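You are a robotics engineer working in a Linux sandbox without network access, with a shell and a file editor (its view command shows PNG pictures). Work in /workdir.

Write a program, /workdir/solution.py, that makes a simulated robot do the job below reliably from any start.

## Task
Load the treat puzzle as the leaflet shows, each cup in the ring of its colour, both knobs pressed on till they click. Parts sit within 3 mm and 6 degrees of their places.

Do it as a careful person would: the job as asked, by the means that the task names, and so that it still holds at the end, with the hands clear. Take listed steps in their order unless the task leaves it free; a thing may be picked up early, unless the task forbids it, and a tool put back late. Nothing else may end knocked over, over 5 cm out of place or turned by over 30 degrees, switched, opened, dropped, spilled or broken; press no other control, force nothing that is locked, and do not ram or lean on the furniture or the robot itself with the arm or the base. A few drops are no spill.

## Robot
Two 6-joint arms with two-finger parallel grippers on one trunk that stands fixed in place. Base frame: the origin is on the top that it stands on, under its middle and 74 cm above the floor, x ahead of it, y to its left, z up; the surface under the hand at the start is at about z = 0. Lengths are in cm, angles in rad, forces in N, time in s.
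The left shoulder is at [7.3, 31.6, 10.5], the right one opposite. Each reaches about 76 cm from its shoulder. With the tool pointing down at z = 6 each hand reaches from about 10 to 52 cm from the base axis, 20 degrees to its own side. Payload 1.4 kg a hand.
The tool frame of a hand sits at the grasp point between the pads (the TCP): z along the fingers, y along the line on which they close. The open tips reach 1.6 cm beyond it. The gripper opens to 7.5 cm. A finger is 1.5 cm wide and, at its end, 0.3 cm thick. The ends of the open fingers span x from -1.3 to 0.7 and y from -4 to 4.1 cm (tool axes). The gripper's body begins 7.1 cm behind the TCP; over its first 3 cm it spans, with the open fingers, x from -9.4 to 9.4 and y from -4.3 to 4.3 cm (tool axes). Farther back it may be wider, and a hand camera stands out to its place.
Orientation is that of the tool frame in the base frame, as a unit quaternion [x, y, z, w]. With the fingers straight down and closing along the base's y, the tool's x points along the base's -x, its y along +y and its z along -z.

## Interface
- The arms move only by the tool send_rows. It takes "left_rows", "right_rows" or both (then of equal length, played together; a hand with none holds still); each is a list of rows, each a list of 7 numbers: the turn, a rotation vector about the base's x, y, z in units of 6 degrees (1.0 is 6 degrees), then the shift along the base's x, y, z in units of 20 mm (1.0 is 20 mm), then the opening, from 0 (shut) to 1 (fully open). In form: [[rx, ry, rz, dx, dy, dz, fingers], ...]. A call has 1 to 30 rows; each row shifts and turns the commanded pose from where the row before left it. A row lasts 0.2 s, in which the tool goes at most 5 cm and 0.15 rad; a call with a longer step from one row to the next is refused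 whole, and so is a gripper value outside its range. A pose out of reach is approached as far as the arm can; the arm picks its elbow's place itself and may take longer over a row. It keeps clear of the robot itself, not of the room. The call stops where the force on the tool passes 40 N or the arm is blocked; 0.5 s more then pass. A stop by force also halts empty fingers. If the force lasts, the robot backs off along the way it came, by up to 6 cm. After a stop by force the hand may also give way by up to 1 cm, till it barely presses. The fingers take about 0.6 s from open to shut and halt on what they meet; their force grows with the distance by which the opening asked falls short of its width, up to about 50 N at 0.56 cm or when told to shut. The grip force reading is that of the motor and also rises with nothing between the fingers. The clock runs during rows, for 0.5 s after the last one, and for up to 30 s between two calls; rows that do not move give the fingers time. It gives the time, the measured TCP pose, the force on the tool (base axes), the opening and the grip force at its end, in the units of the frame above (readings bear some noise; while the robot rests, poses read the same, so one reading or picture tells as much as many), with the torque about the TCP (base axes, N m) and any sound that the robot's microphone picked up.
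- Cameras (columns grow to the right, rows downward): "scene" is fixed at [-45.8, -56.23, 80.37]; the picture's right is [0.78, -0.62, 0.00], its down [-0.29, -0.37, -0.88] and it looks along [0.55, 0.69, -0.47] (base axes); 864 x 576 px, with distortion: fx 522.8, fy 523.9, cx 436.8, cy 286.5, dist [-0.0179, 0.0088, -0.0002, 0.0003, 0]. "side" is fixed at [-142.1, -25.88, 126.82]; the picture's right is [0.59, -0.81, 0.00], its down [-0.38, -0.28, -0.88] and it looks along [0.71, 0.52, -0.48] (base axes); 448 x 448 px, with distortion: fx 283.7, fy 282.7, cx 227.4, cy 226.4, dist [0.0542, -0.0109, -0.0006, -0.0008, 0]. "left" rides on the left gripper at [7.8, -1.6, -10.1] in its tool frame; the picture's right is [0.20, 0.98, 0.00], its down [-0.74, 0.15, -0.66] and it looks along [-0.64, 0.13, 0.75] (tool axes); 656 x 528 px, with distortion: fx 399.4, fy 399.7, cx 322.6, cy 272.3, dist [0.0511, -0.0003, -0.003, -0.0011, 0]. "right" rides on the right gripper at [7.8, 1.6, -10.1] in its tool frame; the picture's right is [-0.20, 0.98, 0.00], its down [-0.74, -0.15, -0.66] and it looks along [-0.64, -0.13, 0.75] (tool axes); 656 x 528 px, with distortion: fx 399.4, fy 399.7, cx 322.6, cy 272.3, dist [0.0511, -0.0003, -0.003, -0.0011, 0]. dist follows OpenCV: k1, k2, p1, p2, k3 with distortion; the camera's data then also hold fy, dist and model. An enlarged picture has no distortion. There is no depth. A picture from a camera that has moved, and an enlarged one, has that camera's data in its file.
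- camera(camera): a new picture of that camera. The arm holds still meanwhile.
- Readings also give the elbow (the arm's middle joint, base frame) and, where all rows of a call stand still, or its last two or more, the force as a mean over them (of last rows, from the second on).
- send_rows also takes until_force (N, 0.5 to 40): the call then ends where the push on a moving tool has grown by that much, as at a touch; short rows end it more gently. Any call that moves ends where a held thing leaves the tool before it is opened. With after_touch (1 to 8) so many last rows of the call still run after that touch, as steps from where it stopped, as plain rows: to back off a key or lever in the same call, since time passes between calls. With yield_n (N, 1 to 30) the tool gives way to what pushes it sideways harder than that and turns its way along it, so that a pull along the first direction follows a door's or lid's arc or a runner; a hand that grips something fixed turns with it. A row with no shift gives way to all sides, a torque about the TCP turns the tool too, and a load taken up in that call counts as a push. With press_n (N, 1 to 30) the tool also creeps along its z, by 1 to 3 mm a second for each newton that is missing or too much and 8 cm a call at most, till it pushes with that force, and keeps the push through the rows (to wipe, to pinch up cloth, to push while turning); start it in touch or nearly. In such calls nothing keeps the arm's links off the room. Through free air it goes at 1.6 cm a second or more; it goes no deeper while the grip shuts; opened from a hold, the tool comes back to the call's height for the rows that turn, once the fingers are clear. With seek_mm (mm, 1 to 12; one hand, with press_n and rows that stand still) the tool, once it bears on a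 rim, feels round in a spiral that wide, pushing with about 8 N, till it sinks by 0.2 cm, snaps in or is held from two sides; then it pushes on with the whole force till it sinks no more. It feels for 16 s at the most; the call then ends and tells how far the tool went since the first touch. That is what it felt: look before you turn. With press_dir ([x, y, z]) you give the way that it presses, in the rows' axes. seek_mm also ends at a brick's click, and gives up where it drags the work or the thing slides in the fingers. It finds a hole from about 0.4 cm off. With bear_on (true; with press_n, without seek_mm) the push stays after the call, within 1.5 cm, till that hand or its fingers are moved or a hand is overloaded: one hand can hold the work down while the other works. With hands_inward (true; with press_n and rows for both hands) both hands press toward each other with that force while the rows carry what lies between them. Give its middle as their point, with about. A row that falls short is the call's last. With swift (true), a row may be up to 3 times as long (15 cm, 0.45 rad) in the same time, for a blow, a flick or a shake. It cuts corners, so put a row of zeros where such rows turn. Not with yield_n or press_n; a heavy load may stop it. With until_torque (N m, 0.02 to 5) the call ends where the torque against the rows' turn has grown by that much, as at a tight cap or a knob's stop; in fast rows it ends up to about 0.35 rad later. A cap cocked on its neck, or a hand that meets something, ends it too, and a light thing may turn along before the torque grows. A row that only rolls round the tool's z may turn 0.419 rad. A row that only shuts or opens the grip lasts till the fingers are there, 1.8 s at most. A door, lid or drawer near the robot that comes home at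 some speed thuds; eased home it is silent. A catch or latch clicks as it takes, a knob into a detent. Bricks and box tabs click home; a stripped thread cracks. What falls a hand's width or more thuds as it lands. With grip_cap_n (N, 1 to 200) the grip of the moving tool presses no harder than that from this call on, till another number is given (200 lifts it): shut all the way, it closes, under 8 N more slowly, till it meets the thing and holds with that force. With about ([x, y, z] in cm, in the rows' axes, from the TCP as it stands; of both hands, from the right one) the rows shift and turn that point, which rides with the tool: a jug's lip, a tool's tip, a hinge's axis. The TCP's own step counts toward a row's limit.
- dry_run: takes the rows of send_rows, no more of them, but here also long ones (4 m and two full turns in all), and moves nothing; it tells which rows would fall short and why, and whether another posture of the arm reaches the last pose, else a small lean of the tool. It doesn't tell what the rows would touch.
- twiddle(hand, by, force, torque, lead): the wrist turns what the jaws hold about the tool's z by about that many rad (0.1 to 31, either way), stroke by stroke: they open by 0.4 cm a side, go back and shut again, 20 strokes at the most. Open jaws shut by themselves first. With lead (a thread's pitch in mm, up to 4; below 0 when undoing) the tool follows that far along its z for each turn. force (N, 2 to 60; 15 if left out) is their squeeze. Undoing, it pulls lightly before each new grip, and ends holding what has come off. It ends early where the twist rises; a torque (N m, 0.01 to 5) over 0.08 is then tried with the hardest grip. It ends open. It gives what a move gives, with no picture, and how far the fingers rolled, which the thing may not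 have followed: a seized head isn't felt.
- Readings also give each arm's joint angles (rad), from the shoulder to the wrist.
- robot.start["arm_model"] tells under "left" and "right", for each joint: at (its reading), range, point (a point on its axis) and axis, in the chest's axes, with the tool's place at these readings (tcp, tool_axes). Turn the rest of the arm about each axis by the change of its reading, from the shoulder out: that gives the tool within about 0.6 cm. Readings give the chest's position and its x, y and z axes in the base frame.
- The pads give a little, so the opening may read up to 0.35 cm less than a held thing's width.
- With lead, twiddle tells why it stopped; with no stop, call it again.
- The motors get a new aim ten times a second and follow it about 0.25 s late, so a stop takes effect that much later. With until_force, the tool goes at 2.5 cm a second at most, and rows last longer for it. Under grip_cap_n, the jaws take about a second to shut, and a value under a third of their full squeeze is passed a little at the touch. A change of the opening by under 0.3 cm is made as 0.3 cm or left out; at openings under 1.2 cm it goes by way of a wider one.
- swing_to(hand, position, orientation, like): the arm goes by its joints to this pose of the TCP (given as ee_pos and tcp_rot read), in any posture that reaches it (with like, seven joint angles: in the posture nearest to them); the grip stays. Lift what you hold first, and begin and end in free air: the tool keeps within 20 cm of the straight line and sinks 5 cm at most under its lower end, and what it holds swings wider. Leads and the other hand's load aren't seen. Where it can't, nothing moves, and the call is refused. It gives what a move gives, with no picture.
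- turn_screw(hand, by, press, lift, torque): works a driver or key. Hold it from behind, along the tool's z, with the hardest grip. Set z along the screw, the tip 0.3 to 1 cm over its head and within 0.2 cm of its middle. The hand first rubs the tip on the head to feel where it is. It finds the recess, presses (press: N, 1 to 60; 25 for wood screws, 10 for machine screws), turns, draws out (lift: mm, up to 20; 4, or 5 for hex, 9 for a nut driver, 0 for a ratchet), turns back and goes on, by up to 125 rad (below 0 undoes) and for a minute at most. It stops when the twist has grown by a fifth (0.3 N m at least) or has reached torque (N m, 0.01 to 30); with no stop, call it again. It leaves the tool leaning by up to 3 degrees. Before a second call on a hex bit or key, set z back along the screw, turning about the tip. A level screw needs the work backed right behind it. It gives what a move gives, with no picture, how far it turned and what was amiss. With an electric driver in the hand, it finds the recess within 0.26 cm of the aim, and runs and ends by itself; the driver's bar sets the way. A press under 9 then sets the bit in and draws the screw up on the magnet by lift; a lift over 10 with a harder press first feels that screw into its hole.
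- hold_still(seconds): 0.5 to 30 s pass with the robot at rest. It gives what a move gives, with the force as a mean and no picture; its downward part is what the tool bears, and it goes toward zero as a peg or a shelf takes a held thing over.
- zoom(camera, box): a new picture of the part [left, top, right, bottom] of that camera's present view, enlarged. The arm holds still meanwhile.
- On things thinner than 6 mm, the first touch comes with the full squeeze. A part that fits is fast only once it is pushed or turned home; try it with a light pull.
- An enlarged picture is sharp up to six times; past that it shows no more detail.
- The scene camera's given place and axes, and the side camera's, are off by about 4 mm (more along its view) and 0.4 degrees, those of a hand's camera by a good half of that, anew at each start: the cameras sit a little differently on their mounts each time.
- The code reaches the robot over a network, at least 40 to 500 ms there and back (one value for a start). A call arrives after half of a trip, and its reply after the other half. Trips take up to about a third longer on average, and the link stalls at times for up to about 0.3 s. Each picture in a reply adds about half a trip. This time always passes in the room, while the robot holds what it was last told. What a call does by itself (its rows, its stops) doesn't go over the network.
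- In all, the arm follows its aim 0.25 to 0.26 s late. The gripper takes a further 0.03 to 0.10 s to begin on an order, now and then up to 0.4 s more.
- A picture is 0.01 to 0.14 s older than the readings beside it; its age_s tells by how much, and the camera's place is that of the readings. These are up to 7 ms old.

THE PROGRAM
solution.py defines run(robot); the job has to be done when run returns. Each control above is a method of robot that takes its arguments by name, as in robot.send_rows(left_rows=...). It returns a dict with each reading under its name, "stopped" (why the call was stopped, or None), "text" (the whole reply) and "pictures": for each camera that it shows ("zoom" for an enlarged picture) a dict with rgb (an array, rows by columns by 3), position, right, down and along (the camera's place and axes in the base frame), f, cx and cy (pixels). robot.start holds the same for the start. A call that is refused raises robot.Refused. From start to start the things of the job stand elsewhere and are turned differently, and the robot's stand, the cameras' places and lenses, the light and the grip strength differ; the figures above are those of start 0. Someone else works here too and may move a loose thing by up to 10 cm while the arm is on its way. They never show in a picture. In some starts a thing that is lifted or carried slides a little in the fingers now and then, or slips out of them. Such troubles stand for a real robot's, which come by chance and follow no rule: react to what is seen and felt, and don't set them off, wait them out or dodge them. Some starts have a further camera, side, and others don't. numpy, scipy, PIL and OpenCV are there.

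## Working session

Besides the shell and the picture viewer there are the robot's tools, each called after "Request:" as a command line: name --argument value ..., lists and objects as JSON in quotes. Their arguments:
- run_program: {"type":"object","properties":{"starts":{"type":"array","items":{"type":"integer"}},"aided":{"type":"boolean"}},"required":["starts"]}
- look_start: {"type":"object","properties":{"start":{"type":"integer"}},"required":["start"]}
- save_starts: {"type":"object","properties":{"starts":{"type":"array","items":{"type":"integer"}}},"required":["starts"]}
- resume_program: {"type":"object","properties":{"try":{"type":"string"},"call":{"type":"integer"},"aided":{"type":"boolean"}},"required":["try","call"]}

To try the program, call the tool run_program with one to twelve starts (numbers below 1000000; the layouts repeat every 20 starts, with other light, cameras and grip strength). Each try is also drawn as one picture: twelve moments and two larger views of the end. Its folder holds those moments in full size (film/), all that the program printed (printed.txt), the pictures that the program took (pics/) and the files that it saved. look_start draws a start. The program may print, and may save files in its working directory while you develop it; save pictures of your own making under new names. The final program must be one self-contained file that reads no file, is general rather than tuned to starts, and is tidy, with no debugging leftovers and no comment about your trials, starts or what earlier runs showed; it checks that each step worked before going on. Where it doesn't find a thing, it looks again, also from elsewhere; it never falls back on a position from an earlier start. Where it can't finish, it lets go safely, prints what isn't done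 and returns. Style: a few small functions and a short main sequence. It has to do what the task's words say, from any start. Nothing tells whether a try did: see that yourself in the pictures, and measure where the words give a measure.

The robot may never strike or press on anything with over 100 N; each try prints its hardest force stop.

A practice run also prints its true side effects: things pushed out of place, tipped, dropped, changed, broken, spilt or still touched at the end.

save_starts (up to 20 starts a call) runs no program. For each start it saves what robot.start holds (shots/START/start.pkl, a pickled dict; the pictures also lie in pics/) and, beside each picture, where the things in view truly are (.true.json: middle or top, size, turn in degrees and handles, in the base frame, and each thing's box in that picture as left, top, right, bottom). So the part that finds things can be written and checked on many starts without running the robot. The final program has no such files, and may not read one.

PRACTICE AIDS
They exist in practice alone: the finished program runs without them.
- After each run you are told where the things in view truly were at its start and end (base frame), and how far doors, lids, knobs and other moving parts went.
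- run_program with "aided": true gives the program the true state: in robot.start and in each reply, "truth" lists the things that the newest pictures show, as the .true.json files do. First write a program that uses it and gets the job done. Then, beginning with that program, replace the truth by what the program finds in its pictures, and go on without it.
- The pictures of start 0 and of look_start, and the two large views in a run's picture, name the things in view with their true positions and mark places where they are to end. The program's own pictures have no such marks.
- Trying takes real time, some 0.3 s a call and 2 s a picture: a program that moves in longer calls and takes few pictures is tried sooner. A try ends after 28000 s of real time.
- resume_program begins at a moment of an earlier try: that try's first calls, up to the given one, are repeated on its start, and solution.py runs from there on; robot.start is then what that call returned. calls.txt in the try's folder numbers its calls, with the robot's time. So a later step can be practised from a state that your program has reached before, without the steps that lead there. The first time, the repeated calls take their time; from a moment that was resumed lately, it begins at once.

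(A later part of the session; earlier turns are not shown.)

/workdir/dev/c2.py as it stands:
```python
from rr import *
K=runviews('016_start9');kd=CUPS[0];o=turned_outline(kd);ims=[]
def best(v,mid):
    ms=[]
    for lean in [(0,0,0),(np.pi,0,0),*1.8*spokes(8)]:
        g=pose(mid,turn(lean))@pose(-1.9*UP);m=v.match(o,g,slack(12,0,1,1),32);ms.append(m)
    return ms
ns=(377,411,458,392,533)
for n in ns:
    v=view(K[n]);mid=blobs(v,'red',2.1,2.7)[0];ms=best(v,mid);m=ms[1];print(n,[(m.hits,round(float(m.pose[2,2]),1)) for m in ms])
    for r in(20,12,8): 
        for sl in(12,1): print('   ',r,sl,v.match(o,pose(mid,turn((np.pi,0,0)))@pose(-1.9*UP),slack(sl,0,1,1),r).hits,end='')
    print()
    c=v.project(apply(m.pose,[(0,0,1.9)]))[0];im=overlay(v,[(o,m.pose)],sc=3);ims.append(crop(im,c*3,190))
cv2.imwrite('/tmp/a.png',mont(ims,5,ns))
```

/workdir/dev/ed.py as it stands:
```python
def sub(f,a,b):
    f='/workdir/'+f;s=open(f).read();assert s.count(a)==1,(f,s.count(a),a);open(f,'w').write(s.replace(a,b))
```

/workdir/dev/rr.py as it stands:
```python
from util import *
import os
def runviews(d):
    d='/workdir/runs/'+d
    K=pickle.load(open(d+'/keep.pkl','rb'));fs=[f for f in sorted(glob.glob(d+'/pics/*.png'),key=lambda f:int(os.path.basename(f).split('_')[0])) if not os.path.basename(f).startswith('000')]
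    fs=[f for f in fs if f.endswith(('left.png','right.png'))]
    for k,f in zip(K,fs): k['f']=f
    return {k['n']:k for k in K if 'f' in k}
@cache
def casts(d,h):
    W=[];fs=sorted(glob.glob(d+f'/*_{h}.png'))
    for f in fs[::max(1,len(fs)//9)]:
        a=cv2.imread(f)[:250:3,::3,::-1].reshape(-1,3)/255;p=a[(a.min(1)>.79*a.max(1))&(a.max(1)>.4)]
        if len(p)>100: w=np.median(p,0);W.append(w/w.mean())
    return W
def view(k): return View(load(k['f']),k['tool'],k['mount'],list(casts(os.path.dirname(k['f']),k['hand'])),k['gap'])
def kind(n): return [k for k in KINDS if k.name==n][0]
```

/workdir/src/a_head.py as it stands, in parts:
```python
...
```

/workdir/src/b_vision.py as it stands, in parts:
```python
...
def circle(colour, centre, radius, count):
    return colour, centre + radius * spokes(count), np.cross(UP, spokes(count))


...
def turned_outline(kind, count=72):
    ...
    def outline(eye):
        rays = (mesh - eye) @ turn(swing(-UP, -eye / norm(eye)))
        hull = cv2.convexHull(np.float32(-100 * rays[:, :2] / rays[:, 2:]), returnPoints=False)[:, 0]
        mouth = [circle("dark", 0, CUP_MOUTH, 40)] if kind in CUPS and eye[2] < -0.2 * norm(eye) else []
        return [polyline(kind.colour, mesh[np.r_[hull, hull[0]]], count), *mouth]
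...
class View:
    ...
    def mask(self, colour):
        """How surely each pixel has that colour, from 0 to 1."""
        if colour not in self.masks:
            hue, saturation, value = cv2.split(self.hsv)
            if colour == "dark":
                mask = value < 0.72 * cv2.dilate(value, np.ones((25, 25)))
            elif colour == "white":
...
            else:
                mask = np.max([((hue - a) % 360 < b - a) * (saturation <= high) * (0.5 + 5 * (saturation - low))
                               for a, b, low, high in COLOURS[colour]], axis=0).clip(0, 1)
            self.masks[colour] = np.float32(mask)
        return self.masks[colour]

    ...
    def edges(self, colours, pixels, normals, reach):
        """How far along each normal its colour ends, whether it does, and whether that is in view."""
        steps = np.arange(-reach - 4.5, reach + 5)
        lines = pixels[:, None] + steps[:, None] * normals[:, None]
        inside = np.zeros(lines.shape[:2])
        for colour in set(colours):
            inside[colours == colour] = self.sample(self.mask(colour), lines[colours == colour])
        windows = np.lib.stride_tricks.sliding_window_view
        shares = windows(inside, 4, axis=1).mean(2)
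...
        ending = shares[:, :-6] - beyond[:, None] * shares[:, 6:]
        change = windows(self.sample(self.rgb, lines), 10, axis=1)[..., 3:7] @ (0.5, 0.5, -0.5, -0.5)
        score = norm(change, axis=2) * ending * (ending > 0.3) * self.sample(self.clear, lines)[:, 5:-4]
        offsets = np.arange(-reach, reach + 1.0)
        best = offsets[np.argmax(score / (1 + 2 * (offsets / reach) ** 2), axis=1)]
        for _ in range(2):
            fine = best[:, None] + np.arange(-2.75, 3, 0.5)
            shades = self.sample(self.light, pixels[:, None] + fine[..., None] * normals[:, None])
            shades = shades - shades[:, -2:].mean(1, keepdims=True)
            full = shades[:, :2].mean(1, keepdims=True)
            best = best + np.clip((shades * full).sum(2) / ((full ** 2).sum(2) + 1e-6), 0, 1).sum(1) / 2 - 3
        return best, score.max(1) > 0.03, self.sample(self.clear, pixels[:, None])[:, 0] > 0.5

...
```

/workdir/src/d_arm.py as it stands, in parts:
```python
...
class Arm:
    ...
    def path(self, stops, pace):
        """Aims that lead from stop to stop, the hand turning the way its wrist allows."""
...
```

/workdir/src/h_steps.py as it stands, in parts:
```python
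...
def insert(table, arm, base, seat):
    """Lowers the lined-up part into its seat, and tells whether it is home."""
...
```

```bash
cd /workdir; python3 - <<'E'
import sys; sys.path.insert(0,'dev')
from ed import sub
sub('src/b_vision.py','circle("dark", 0, CUP_MOUTH','circle("shade", 0, CUP_MOUTH')
sub('src/b_vision.py','''            elif colour == "white":''','''            elif colour == "shade":
                mask = -2 * np.log(self.rgb.mean(2) + 0.05)
            elif colour == "white":''')
sub('src/b_vision.py','"""How surely each pixel has that colour, from 0 to 1."""','"""How much each pixel has of that colour."""')
sub('src/b_vision.py','ending = shares[:, :-6] - beyond[:, None] * shares[:, 6:]','ending = np.minimum(shares[:, :-6] - beyond[:, None] * shares[:, 6:], 1)')
E
cd dev; python3 c2.py | grep -v "^ "; python3 e9.py 016_start9 015_start7 015_start17 | awk '{printf "%s:%s ", $2,$NF}'
```

```text
377 [(70, 1.0), (76, -1.0), (42, -0.4), (34, -0.4), (38, -0.4), (35, -0.3), (35, -0.3), (42, -0.3), (44, -0.4), (41, -0.5)]
411 [(71, 1.0), (78, -1.0), (35, -0.4), (40, -0.5), (40, -0.5), (41, -0.3), (37, -0.3), (40, -0.3), (39, -0.4), (31, -0.4)]
458 [(62, 1.0), (80, -1.0), (48, -0.4), (44, -0.4), (34, -0.6), (40, -0.3), (37, -0.3), (43, -0.2), (41, -0.2), (43, -0.5)]
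392 [(54, 1.0), (80, -1.0), (40, -0.5), (40, -0.5), (41, -0.5), (38, -0.3), (38, -0.3), (38, -0.4), (29, -0.4), (41, -0.4)]
533 [(72, 1.0), (72, -1.0), (28, -0.5), (43, -0.5), (34, -0.4), (33, -0.4), (23, -0.3), (24, -0.5), (28, -0.4), (32, -0.6)]
369:2 373:1.6]L1.00 377:1.7]L1.00 387:1 392:1.1]L1.00 396:1.2]L1.00 411:1.1]L1.00 415:1.1]L1.00 425:1 430:1.1]L1.00 434:1.1]L1.00 444:1 458:3.5]L-1.00 462:3.5]L-1.00 465:2 469:1 497:1 506:1 529:0 244:2.4]L0.00 248:1.7]L0.06 332:1 
```

```bash
cd /workdir; wc -l src/*; cat src/a_head.py src/b_vision.py
```

```text
  183 src/a_head.py
  256 src/b_vision.py
   91 src/c_find.py
  193 src/d_arm.py
  161 src/e_table.py
  115 src/f_plan.py
   68 src/g_look.py
  253 src/h_steps.py
 1320 total
"""Loads the treat puzzle: liver treats, mint treats, bone cover, cups, lock knobs.

The arms' readings are some millimetres and degrees off, so every grasp and every fit is steered
by the hand cameras: outline models of the parts are matched to the pictures, and a part and its
place are measured in the same picture. Lengths are in cm, angles in rad; poses are 4 x 4 matrices.
"""
import re
from contextlib import suppress
from copy import copy
from dataclasses import dataclass, replace
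from functools import cache
from itertools import islice, product

import cv2
import numpy as np
from numpy.linalg import inv, norm
from scipy.spatial.transform import Rotation

UP = np.array([0.0, 0.0, 1.0])
DEG = np.pi / 180

# ---------------------------------------------------------------- the puzzle

PLATE_HALF, PLATE_FOOT, PLATE_TOP, PLATE_BEVEL = (12.2, 10.0), 0.38, 1.8, 0.035
RING_OUTER, RING_INNER, RING_HEIGHT = 2.9, 2.5, 0.72
RINGS = {"red": (-4.6, -6.6), "yellow": (4.6, -6.6), "blue": (-4.6, 6.6), "purple": (4.6, 6.6)}
WELLS = ((-4.4, 0.0), (0.0, 0.0), (4.4, 0.0))
POST_X, POST_RADIUS, POST_TOP = 8.8, 0.5, 5.7
BONE_TOP, BONE_SHAFT, BONE_NECK, BONE_HOLE = 2.6, 2.3, 6.7, 0.58
BONE_QUARTER = ((10.42, 0.0), (11.1, 1.35), (11.08, 1.9), (10.65, 2.75), (10.35, 3.13), (9.9, 3.37),
                (8.0, 3.37), (7.6, 3.13), (BONE_NECK, BONE_SHAFT), (0.0, BONE_SHAFT))
TRAY_FLOOR, CUP_MOUTH = 0.8, 1.97

# Turned parts, as (radius, height) from the foot up.
TREAT_PROFILE = ((1.15, 0.0), (1.3, 0.15), (1.3, 1.35), (1.15, 1.5))
CUP_PROFILE = ((2.35, 0.0), (2.35, 2.2), (1.9, 3.62))
POST_PROFILE = ((POST_RADIUS, PLATE_TOP + BONE_TOP), (POST_RADIUS, POST_TOP - 0.15), (0.37, POST_TOP))
RING_PROFILE = ((RING_OUTER, 0.0), (RING_OUTER, RING_HEIGHT))
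KNOB_PROFILE = ((1.4, 0.0), (1.4, 1.68), (1.18, 2.13), (0.55, 2.5))

# Colours, as ranges of (lowest hue, highest hue, least saturation, most saturation).
COLOURS = {
    "teal": [(150, 197, 0.2, 1)],
    "blue": [(203, 250, 0.17, 1)],
    "purple": [(254, 342, 0.2, 1)],
    "red": [(-17, 2, 0.2, 1), (2, 7, 0.35, 1), (7, 13, 0.66, 1)],
    "liver": [(7, 23.5, 0.33, 0.72)],
    "orange": [(15, 37, 0.63, 1)],
    "yellow": [(38, 58, 0.57, 1), (48, 58, 0.32, 1)],
    "mint": [(58, 135, 0.33, 1)],
}


@dataclass(frozen=True)
class Kind:
    name: str
    colour: str
    profile: tuple      # empty for the bone
    width: float        # between the pads
    height: float
    tips: float = 0     # how high over its foot the fingertips take it
    squeeze: float = 0  # N
    entry: float = 0    # how high over its seat it meets its rim or post

    @property
    def opening(self):
        return self.width + 1.4


LIVER, MINT = (Kind(f"{colour} treat", colour, TREAT_PROFILE, 2.6, 1.5, 0.65, 5, 0.45)
               for colour in ("liver", "mint"))
CUPS = [Kind(f"{colour} cup", colour, CUP_PROFILE, 4.7, 3.8, 1.1, 15, RING_HEIGHT) for colour in RINGS]
KNOB = Kind("knob", "orange", KNOB_PROFILE, 2.8, 2.5, 0.65, 40, POST_TOP - PLATE_TOP - BONE_TOP)
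BONE = Kind("bone", "white", (), 2 * BONE_SHAFT, BONE_TOP, 0.9, 40, POST_TOP - PLATE_TOP)
RING = Kind("ring", "", RING_PROFILE, 2 * RING_OUTER, RING_HEIGHT)
POST = Kind("post", "teal", POST_PROFILE, 2 * POST_RADIUS, POST_TOP)
KINDS = (LIVER, MINT, BONE, *CUPS, KNOB)

# The leaflet's steps in their order: each part with its seat in the base's frame.
STEPS = ([(LIVER, (x, y, PLATE_TOP)) for x, y in WELLS]
         + [(MINT, (x, y, PLATE_TOP)) for x, y in RINGS.values()]
         + [(BONE, (0.0, 0.0, PLATE_TOP))]
         + [(cup, (*RINGS[cup.colour], PLATE_TOP)) for cup in CUPS]
         + [(KNOB, (x, 0.0, PLATE_TOP + BONE_TOP)) for x in (-POST_X, POST_X)])

ATTEMPTS = 20       # for one step

# ---------------------------------------------------------------- the robot

FOOT = {"left": np.array([6.0, 30.0, 0.0]), "right": np.array([6.0, -30.0, 0.0])}
SHOULDER, UPPER_ARM, FOREARM, WRIST = (2.0, 0.0, 10.5), 26.4, 25.22, 7.4
HAND = np.array([4.4, 0.0, 16.63])      # from the wrist's middle to the TCP, tool axes
WRIST_MIDDLES, WRIST_LIMITS = np.array([0.24, 0, 0]), np.array([1.53, 1.53, 2.05])
FRICTION = np.array([4, 8, 8, 4, 4, 5]) / 1000      # how far an aim must lead to move a joint
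OPEN, TIP, PAD = 7.5, 1.6, 0.45         # the widest gap; the tips beyond the TCP; the grip behind the tips
GAMMA = 2.2
CARRY_HEIGHT, LOOKOUT_HEIGHT, WORK_FRONT = 10.3, 12.5, 37.0
# Corners of a finger in tool axes, with y counted from its pad: down the back, up the pad's far side.
FINGER = np.array([(0.75, 2.32, -5.0), (0.71, 0.74, -1.15), (0.65, 0.28, TIP), (0.65, 0.0, TIP),
                   (-0.62, 0.0, TIP), (-4.49, 0.17, -3.0)])


# ---------------------------------------------------------------- geometry

def turn(vector):
    return cv2.Rodrigues(np.asarray(vector, float))[0]


def turn_vector(rotation):
    return Rotation.from_matrix(rotation).as_rotvec()


def turn_between(a, b):
    return turn_vector(b[:3, :3] @ a[:3, :3].T)


def pose(position=(0, 0, 0), rotation=np.eye(3)):
    result = np.eye(4)
    result[:3, :3], result[:3, 3] = rotation, position
    return result


def apply(frame, points):
    return np.asarray(points) @ frame[:3, :3].T + frame[:3, 3]


def shifted(frame, shift):
    return pose(shift) @ frame


def heading(vector):
    return np.arctan2(vector[1], vector[0])


def apart(a, b):
    return norm((a - b)[:2])


def swing(a, b):
    """The shortest turn, as a vector, that takes the unit vector a to b."""
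    axis = np.cross(a, b)
    return axis * np.arctan2(norm(axis), a @ b) / (norm(axis) + 1e-12)


def hand_turn(bearing, tilt=0.0):
    """Fingers down and the camera facing the bearing; a tilt over 0 raises the camera."""
    return turn(bearing * UP) @ turn((0, np.pi + tilt, 0))


def tool_at(hand, joints):
    frame = pose(FOOT[hand])
    links = (SHOULDER, UPPER_ARM * UP, FOREARM * UP, WRIST * UP, (0, 0, 0), HAND)
    for axis, angle, link in zip(np.eye(3)[[2, 1, 1, 1, 0, 2]], joints, links):
        frame = frame @ pose(rotation=turn(axis * angle)) @ pose(link)
    return frame


def joints_at(hand, tool):
    """The joint angles for a tool pose; out of reach, the elbow's comes out as 0."""
    wrist = apply(tool, -HAND) - FOOT[hand]
    plane = turn(heading(wrist) * UP)
    axes = plane.T @ tool[:3, :3]
    pitch = np.arctan2(axes[0, 2], axes[2, 2]) % (2 * np.pi)
    last = turn((0, -pitch, 0)) @ axes
    span = plane.T @ wrist - SHOULDER - WRIST * turn((0, pitch, 0))[:, 2]
    elbow = np.arccos(np.clip((span @ span - UPPER_ARM ** 2 - FOREARM ** 2) / (2 * UPPER_ARM * FOREARM), -1, 1))
    shoulder = (np.arctan2(span[0], span[2])
                - np.arctan2(FOREARM * np.sin(elbow), UPPER_ARM + FOREARM * np.cos(elbow)))
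    return np.array([heading(wrist), shoulder, elbow, pitch - shoulder - elbow,
                     np.arctan2(-last[1, 2], last[2, 2]), np.arctan2(-last[0, 1], last[0, 0])])


def in_reach(hand, tool):
    """The pose with the fingers leaning away from the arm's foot, if the stretched arm needs that."""
    outward = turn(turn(heading(tool[:3, 3] - FOOT[hand]) * UP) @ (0, -0.5 * DEG, 0))
    for _ in range(30):
        joints = joints_at(hand, tool)
        if joints[2] > 0.4 and joints[3] < WRIST_MIDDLES[0] + WRIST_LIMITS[0] - 0.05:
            break
        tool = pose(tool[:3, 3], outward @ tool[:3, :3])
    return tool


# ---------------------------------------------------------------- outline models
# An outline is a function of the eye's place in the thing's own frame. It lists stretches of
# (colour, points, tangents) that run anticlockwise round that colour as the eye sees it.

def spokes(count, first=0.0, last=2 * np.pi):
    angles = first + (last - first) * (np.arange(count) + 0.5) / count
    return np.c_[np.cos(angles), np.sin(angles), np.zeros(count)]


def circle(colour, centre, radius, count):
    return colour, centre + radius * spokes(count), np.cross(UP, spokes(count))


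def wall(colour, points, outward, low, high, eye):
    """An upright wall shows its foot where it faces the eye and its top edge elsewhere."""
    heights = np.where(((eye - points) * outward).sum(1) > 0, low, high)
    return colour, points + heights[:, None] * UP, np.cross(UP, outward)


def polyline(colour, corners, count):
    steps = np.diff(corners, axis=0)
    ends = np.cumsum(norm(steps, axis=1))
    along = (np.arange(count) + 0.5) / count * ends[-1]
    leg = np.searchsorted(ends, along)
    tangents = steps[leg] / norm(steps[leg], axis=1)[:, None]
    return colour, corners[leg + 1] - (ends[leg] - along)[:, None] * tangents, tangents


@cache
def mesh_of(kind):
    if kind is BONE:
        return np.array([(a * x, b * y, z) for x, y in BONE_QUARTER
                         for a in (-1, 1) for b in (-1, 1) for z in (0, BONE_TOP)])
    return np.vstack([radius * spokes(40) + height * UP for radius, height in kind.profile])


def turned_outline(kind, count=72):
    mesh = mesh_of(kind)

    def outline(eye):
        rays = (mesh - eye) @ turn(swing(-UP, -eye / norm(eye)))
        hull = cv2.convexHull(np.float32(-100 * rays[:, :2] / rays[:, 2:]), returnPoints=False)[:, 0]
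        mouth = [circle("shade", 0, CUP_MOUTH, 40)] if kind in CUPS and eye[2] < -0.2 * norm(eye) else []
        return [polyline(kind.colour, mesh[np.r_[hull, hull[0]]], count), *mouth]
    return outline


def base_outline(eye):
    stretches = []
    for colour, (x, y) in RINGS.items():
        for radius, side in ((RING_OUTER, 1), (RING_INNER, -1)):
            _, points, tangents = wall(colour, (x, y, 0) + radius * spokes(48), side * spokes(48),
                                       PLATE_TOP, PLATE_TOP + RING_HEIGHT, eye)
            foot = points[:, 2] == PLATE_TOP        # in shade, so told by where the plate's colour ends
            stretches += [("teal", points[foot], -tangents[foot]), (colour, points[~foot], tangents[~foot])]
    half = np.r_[PLATE_HALF, 0]
    for out in spokes(4, -45 * DEG, 315 * DEG):
        edge = out * half + np.outer(np.linspace(-1, 1, 28), np.cross(UP, out) * (half - 2.7))
        if (eye - edge[0]) @ out < 0:
            edge = edge - PLATE_BEVEL * out
        stretches.append(wall("teal", edge, np.tile(out, (28, 1)), PLATE_FOOT, PLATE_TOP - PLATE_BEVEL, eye))
    return stretches


def bone_outline(_eye):
    """The edges of the bone's top face, and its two holes."""
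    quarter = np.array([(x, y, BONE_TOP) for x, y in BONE_QUARTER])
    half = np.vstack([quarter, quarter[-2::-1] * (-1, 1, 1)])
    return [stretch for end in (1, -1) for stretch in (
        polyline("white", half * (end, end, 1), 70), circle("dark", (end * POST_X, 0, BONE_TOP), BONE_HOLE, 24))]


def cover_outline(eye):
    """What the fitted bone adds to the base's outline: its far edges, and the posts against it."""
    stretches = []
    for colour, points, tangents in bone_outline(eye)[::2]:
        far = ((eye - points) * np.cross(tangents, UP)).sum(1) < 0
        stretches.append((colour, points[far] + PLATE_TOP * UP, tangents[far]))
    for foot in np.outer((-POST_X, POST_X), (1, 0, 0)):
        (colour, points, tangents), = turned_outline(POST, 24)(eye - foot)
        stretches.append((colour, points + foot, tangents))
    return stretches


def in_sight(points, eye, pillars):
    """Which points no upright cylinder (x, y, radius, top) hides from the eye."""
    rises = pillars[:, 3] - points[:, None, 2]
    runs = ((eye - points)[:, :2] / (eye - points)[:, 2:])[:, None]
    toward = pillars[:, :2] - points[:, None, :2]
    nearest = np.clip((toward * runs).sum(2) / (runs ** 2).sum(2), 0, rises)
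    return ((rises < 0.05) | (norm(toward - nearest[..., None] * runs, axis=2) > pillars[:, 2] + 0.17)).all(1)


def finger_corners(gap):
    finger = FINGER + (0, gap / 2, 0)
    return finger, finger[::-1] * (1, -1, 1)


def fingers_outline(_eye):
    return [stretch for corners in finger_corners(OPEN)
            for stretch in (polyline("dark", corners, 60), polyline("dark", corners[2:4], 3))]


# ---------------------------------------------------------------- seeing

@dataclass
class Match:
    pose: np.ndarray
    hits: int       # outline points that lie on an edge in the picture
    share: float    # their share of the points in view


class View:
    """A hand camera's picture: undistorted, white-balanced and with the gripper masked."""

    def __init__(self, picture, tool, mount, casts, gap=None):
        self.tool, self.camera = tool, tool @ mount
        self.lens = np.array([[picture["f"], 0, picture["cx"]],
                              [0, picture.get("fy", picture["f"]), picture["cy"]], [0, 0, 1]])
        layers = np.dstack([picture["rgb"], np.ones(picture["rgb"].shape[:2])]).astype(np.float32)
        layers = cv2.undistort(layers, self.lens, np.array(picture.get("dist", [0] * 5), float))
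        self.clear = self._clear(layers[..., 3], gap)
        self.rgb = self._balanced(layers[..., :3] / 255, casts)
        self.light = self.rgb ** GAMMA
        self.hsv = cv2.cvtColor(cv2.GaussianBlur(self.rgb, (0, 0), 0.9), cv2.COLOR_RGB2HSV)
        self.masks = {}

    def _clear(self, filled, gap):
        clear = np.uint8(filled > 0.99)
        if gap is not None:
            for corners, order in zip(finger_corners(gap), (1, -1)):
                pixels = self.project(apply(self.tool, corners))[::order]
                root = np.vstack([pixels[[0, 1, 4, 5]], pixels[0] + (order * 40, 60), pixels[5] + (0, 60)])
                for piece in (pixels[1:], root):
                    cv2.fillConvexPoly(clear, cv2.convexHull(np.int32(np.rint(piece))), 0)
            clear[int(0.8 * len(clear)):] = 0
        return cv2.erode(clear, np.ones((9, 9)), borderValue=0).astype(np.float32)

    def _balanced(self, rgb, casts):
        """Adds this picture's colour cast to those of the camera's others, and takes out their median."""
        few = rgb[::3, ::3][self.clear[::3, ::3] > 0]
        pale = few[(few.min(1) > 0.79 * few.max(1)) & (few.max(1) > 0.4)]
        white = np.median(pale, axis=0) if len(pale) > 100 else np.full(3, 0.65)
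        self.brightness = white.mean()
        casts.append(white / self.brightness)
        return np.float32(rgb / np.median(casts, axis=0))

    def correct(self, tool):
        """Takes a better pose of the hand, and gives the change."""
        change = tool @ inv(self.tool)
        self.tool, self.camera = tool, change @ self.camera
        return change

    def without(self, things):
        """The same view with what these things hide left out."""
        view = copy(self)
        view.clear = self.clear.copy()
        for piece in [piece for thing in things for piece in thing.pieces()]:
            if apply(inv(self.camera), piece)[:, 2].min() > 1:
                hull = cv2.convexHull(np.int32(self.project(piece)))
                cv2.polylines(cv2.fillConvexPoly(view.clear, hull, 0), [hull], True, 0, 7)
        return view

    def shows(self, place):
        around = self.project(place + np.vstack([2 * spokes(8), [UP]]))
        return norm(place - self.camera[:3, 3]) < 33 and self.sample(self.clear, around[None]).min() > 0.5

    def mask(self, colour):
        """How much each pixel has of that colour."""
        if colour not in self.masks:
            hue, saturation, value = cv2.split(self.hsv)
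            if colour == "dark":
                mask = value < 0.72 * cv2.dilate(value, np.ones((25, 25)))
            elif colour == "shade":
                mask = -2 * np.log(self.rgb.mean(2) + 0.05)
            elif colour == "white":
                mask = (saturation < 0.15) & (value > 0.5 * self.brightness)
            else:
                mask = np.max([((hue - a) % 360 < b - a) * (saturation <= high) * (0.5 + 5 * (saturation - low))
                               for a, b, low, high in COLOURS[colour]], axis=0).clip(0, 1)
            self.masks[colour] = np.float32(mask)
        return self.masks[colour]

    def project(self, points):
        rays = apply(inv(self.camera), points) @ self.lens.T
        return rays[..., :2] / np.maximum(rays[..., 2:], 0.1)

    def ground(self, pixel, height):
        """Where the pixel's ray meets the level plane at that height."""
        ray = self.camera[:3, :3] @ inv(self.lens) @ (*pixel, 1)
        return self.camera[:3, 3] + ray * (height - self.camera[2, 3]) / min(ray[2], -0.05)

    @staticmethod
    def sample(image, pixels):
        pixels = np.float32(np.clip(pixels, -100, 5000))
        return cv2.remap(image, pixels[..., 0], pixels[..., 1], cv2.INTER_LINEAR)

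    def edges(self, colours, pixels, normals, reach):
        """How far along each normal its colour ends, whether it does, and whether that is in view."""
        steps = np.arange(-reach - 4.5, reach + 5)
        lines = pixels[:, None] + steps[:, None] * normals[:, None]
        inside = np.zeros(lines.shape[:2])
        for colour in set(colours):
            inside[colours == colour] = self.sample(self.mask(colour), lines[colours == colour])
        windows = np.lib.stride_tricks.sliding_window_view
        shares = windows(inside, 4, axis=1).mean(2)
        beyond = np.where(colours == "white", 0.6, 1)       # the table is nearly white, too
        ending = np.minimum(shares[:, :-6] - beyond[:, None] * shares[:, 6:], 1)
        change = windows(self.sample(self.rgb, lines), 10, axis=1)[..., 3:7] @ (0.5, 0.5, -0.5, -0.5)
        score = norm(change, axis=2) * ending * (ending > 0.3) * self.sample(self.clear, lines)[:, 5:-4]
        offsets = np.arange(-reach, reach + 1.0)
        best = offsets[np.argmax(score / (1 + 2 * (offsets / reach) ** 2), axis=1)]
        for _ in range(2):
            fine = best[:, None] + np.arange(-2.75, 3, 0.5)
            shades = self.sample(self.light, pixels[:, None] + fine[..., None] * normals[:, None])
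            shades = shades - shades[:, -2:].mean(1, keepdims=True)
            full = shades[:, :2].mean(1, keepdims=True)
            best = best + np.clip((shades * full).sum(2) / ((full ** 2).sum(2) + 1e-6), 0, 1).sum(1) / 2 - 3
        return best, score.max(1) > 0.03, self.sample(self.clear, pixels[:, None])[:, 0] > 0.5

    def observe(self, outline, frame, reach):
        stretches = outline(apply(inv(frame), self.camera[:3, 3]))
        colours = np.concatenate([[colour] * len(points) for colour, points, _ in stretches])
        points, tangents = (np.vstack([stretch[k] for stretch in stretches]) for k in (1, 2))
        pixels = self.project(apply(frame, points))
        along = self.project(apply(frame, points + 0.01 * tangents)) - pixels
        normals = np.c_[-along[:, 1], along[:, 0]] / (norm(along, axis=1)[:, None] + 1e-9)
        return (points, pixels, normals, *self.edges(colours, pixels, normals, reach))

    def match(self, outline, guess, slack, reach=20):
        """Moves a guessed pose till the outline lies on the picture's edges.

        slack tells how far the guess may be off: three turns and three shifts in its own axes.
        """
        def moved(change):
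            return guess @ pose(change[3:] * slack[3:], turn(change[:3] * slack[:3]))

        change = np.zeros(6)
        for width in [w for w in (60, 45, 32, 32, 20, 20, 12, 8, 5, 3, 3) if w <= reach]:
            points, pixels, normals, offsets, found, _ = self.observe(outline, moved(change), width)
            goals = (pixels + offsets[:, None] * normals)[found]

            def misses(change):
                return ((self.project(apply(moved(change), points[found])) - goals) * normals[found]).sum(1)

            for _ in range(3):
                miss = misses(change)
                slopes = np.array([misses(change + 0.01 * axis) - miss for axis in np.eye(6)]) / 0.01
                weights = 1 / ((width / 3) ** 2 + 2 * miss ** 2)
                change -= np.linalg.solve(slopes * weights @ slopes.T + np.eye(6),
                                          slopes @ (weights * miss) + change)
        *_, offsets, found, in_view = self.observe(outline, moved(change), 3)
        hits = int(np.sum(found & in_view & (abs(offsets) < 1.5)))
        return Match(moved(change), hits, hits / max(in_view.sum(), 1))
```

```bash
cd /workdir; cat src/c_find.py
```

```text
def slack(lean, spin, shift, rise):
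    return np.array([lean * DEG, lean * DEG, spin * DEG, shift, shift, rise])


def outline_of(kind):
    return bone_outline if kind is BONE else turned_outline(kind)


def camera_mount(picture, tool):
    """The camera's pose on its hand, set right by where the open fingers show."""
    axes = Rotation.from_matrix(np.c_[picture["right"], picture["down"], picture["along"]]).as_matrix()
    given = inv(tool) @ pose(picture["position"], axes)
    fingers = View(picture, np.eye(4), given, []).match(fingers_outline, np.eye(4), slack(0.3, 0.3, 0.4, 0.4), 32)
    return inv(fingers.pose) @ given if fingers.share > 0.5 else given


def guess_base(view):
    """The pose at which the plate and its coloured rings best fit a top view of the picture."""
    def grid(count):
        return np.dstack([*np.mgrid[-count:count + 1, -count:count + 1] / 2, np.zeros((2 * count + 1,) * 2)])

    floor, patch = grid(70) + view.tool[:3, 3] * (1, 1, 0), grid(32)
    pixels = view.project(floor + PLATE_TOP * UP)
    clear = view.sample(view.clear, pixels)
    tops = {colour: view.sample(view.mask(colour), pixels) * clear for colour in ("teal", *RINGS)}
    band = np.float32(abs(norm(patch, axis=2) - RING_OUTER) < 0.9)
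    rings = {colour: cv2.filter2D(tops[colour], -1, band) for colour in RINGS}
    peaks = []
    for rotation in [turn(yaw * DEG * UP) for yaw in range(0, 360, 6)]:
        beyond = (abs(patch @ rotation)[..., :2] - PLATE_HALF).max(2)
        score = cv2.filter2D(tops["teal"] - 0.3 * clear, -1, np.float32(beyond < 0))
        for colour, centre in RINGS.items():
            score += 5 * np.roll(rings[colour], np.rint(-2 * rotation[:2, :2] @ centre).astype(int), (0, 1))
        peaks.append((score.max(), pose(floor.reshape(-1, 3)[score.argmax()], rotation)))
    return max(peaks, key=lambda peak: peak[0])[1]


def blobs(view, colour, radius, height):
    """Where patches of a colour lie that are about as thick as a ball of that radius."""
    mask = cv2.morphologyEx(np.uint8(view.mask(colour) * view.clear > 0.5), cv2.MORPH_CLOSE, np.ones((5, 5)))
    cv2.fillPoly(mask, cv2.findContours(mask, cv2.RETR_EXTERNAL, cv2.CHAIN_APPROX_SIMPLE)[0], 1)
    if colour in RINGS:     # a hole is glare, unless the plate shows in it
        mask *= view.mask("teal") < 0.5
    depth = cv2.GaussianBlur(cv2.distanceTransform(mask, cv2.DIST_L2, 5), (0, 0), 1.5)
    rows, columns = np.nonzero((depth > 2) & (depth == cv2.dilate(depth, np.ones((15, 15)))))
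    places = []
    for thickness, *pixel in sorted(zip(depth[rows, columns], columns, rows), reverse=True):
        place = view.ground(pixel, height)
        size = thickness * apply(inv(view.camera), place)[2] / view.lens[0, 0] / radius
        if 0.4 < size < 1.6 and all(norm(place - other) > 2 * radius for other in places):
            places.append(place)
    return places


def find_turned(view, trusted, kind):
    """Treats, cups or knobs: upright, else leaning, upside down or on their side."""
    outline, found = outline_of(kind), []
    for middle in blobs(view, kind.colour, (kind.width + kind.height) / 4, TRAY_FLOOR + kind.height / 2):
        def attempt(lean, leeway):
            guess = pose(middle, turn(lean)) @ pose(-kind.height / 2 * UP)
            return trusted.match(outline, guess, slack(leeway, 0, 1, 1), 32)

        best = attempt((0, 0, 0), 1)
        if best.hits > 12 and (best.share < 0.85 or kind in CUPS):
            others = [attempt(lean, 12) for lean in ((0, 0, 0), *100 * DEG * spokes(8))]
            other = max(attempt((np.pi, 0, 0), 3), *others, key=lambda match: match.hits)
            if other.share > 0.7 and other.hits > max(best.hits + 10, 58):
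                best = other
        if kind.profile is TREAT_PROFILE and best.pose[2, 2] < 0:
            best.pose = best.pose @ pose(kind.height * UP, turn((np.pi, 0, 0)))
        found.append(best)
    return [match for match in found if match.share > 0.65]


def find_bone(view):
    """Looks for a hole, then for the way in which the bone runs from it."""
    found = []
    for hole in blobs(view, "dark", BONE_HOLE, TRAY_FLOOR + BONE_TOP):
        if view.sample(view.mask("white") * (1 - view.mask("dark")),
                       view.project(hole + 1.15 * spokes(16))[None]).mean() > 0.9:
            guesses = [pose(hole, turn(yaw * DEG * UP)) @ pose((POST_X, 0, -BONE_TOP)) for yaw in range(0, 360, 8)]
            guesses.sort(key=lambda guess: -view.observe(bone_outline, guess, 12)[4].sum())
            found += [view.match(bone_outline, guess, slack(2, 5, 1, 1)) for guess in guesses[:2]]
    return sorted((m for m in found if m.share > 0.5 and m.hits > 50), key=lambda m: m.hits)[-1:]


def find(view, trusted, kind):
    """Looks for parts all over the view, and matches them where its edges are trusted."""
    return find_bone(view) if kind is BONE else find_turned(view, trusted, kind)
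```

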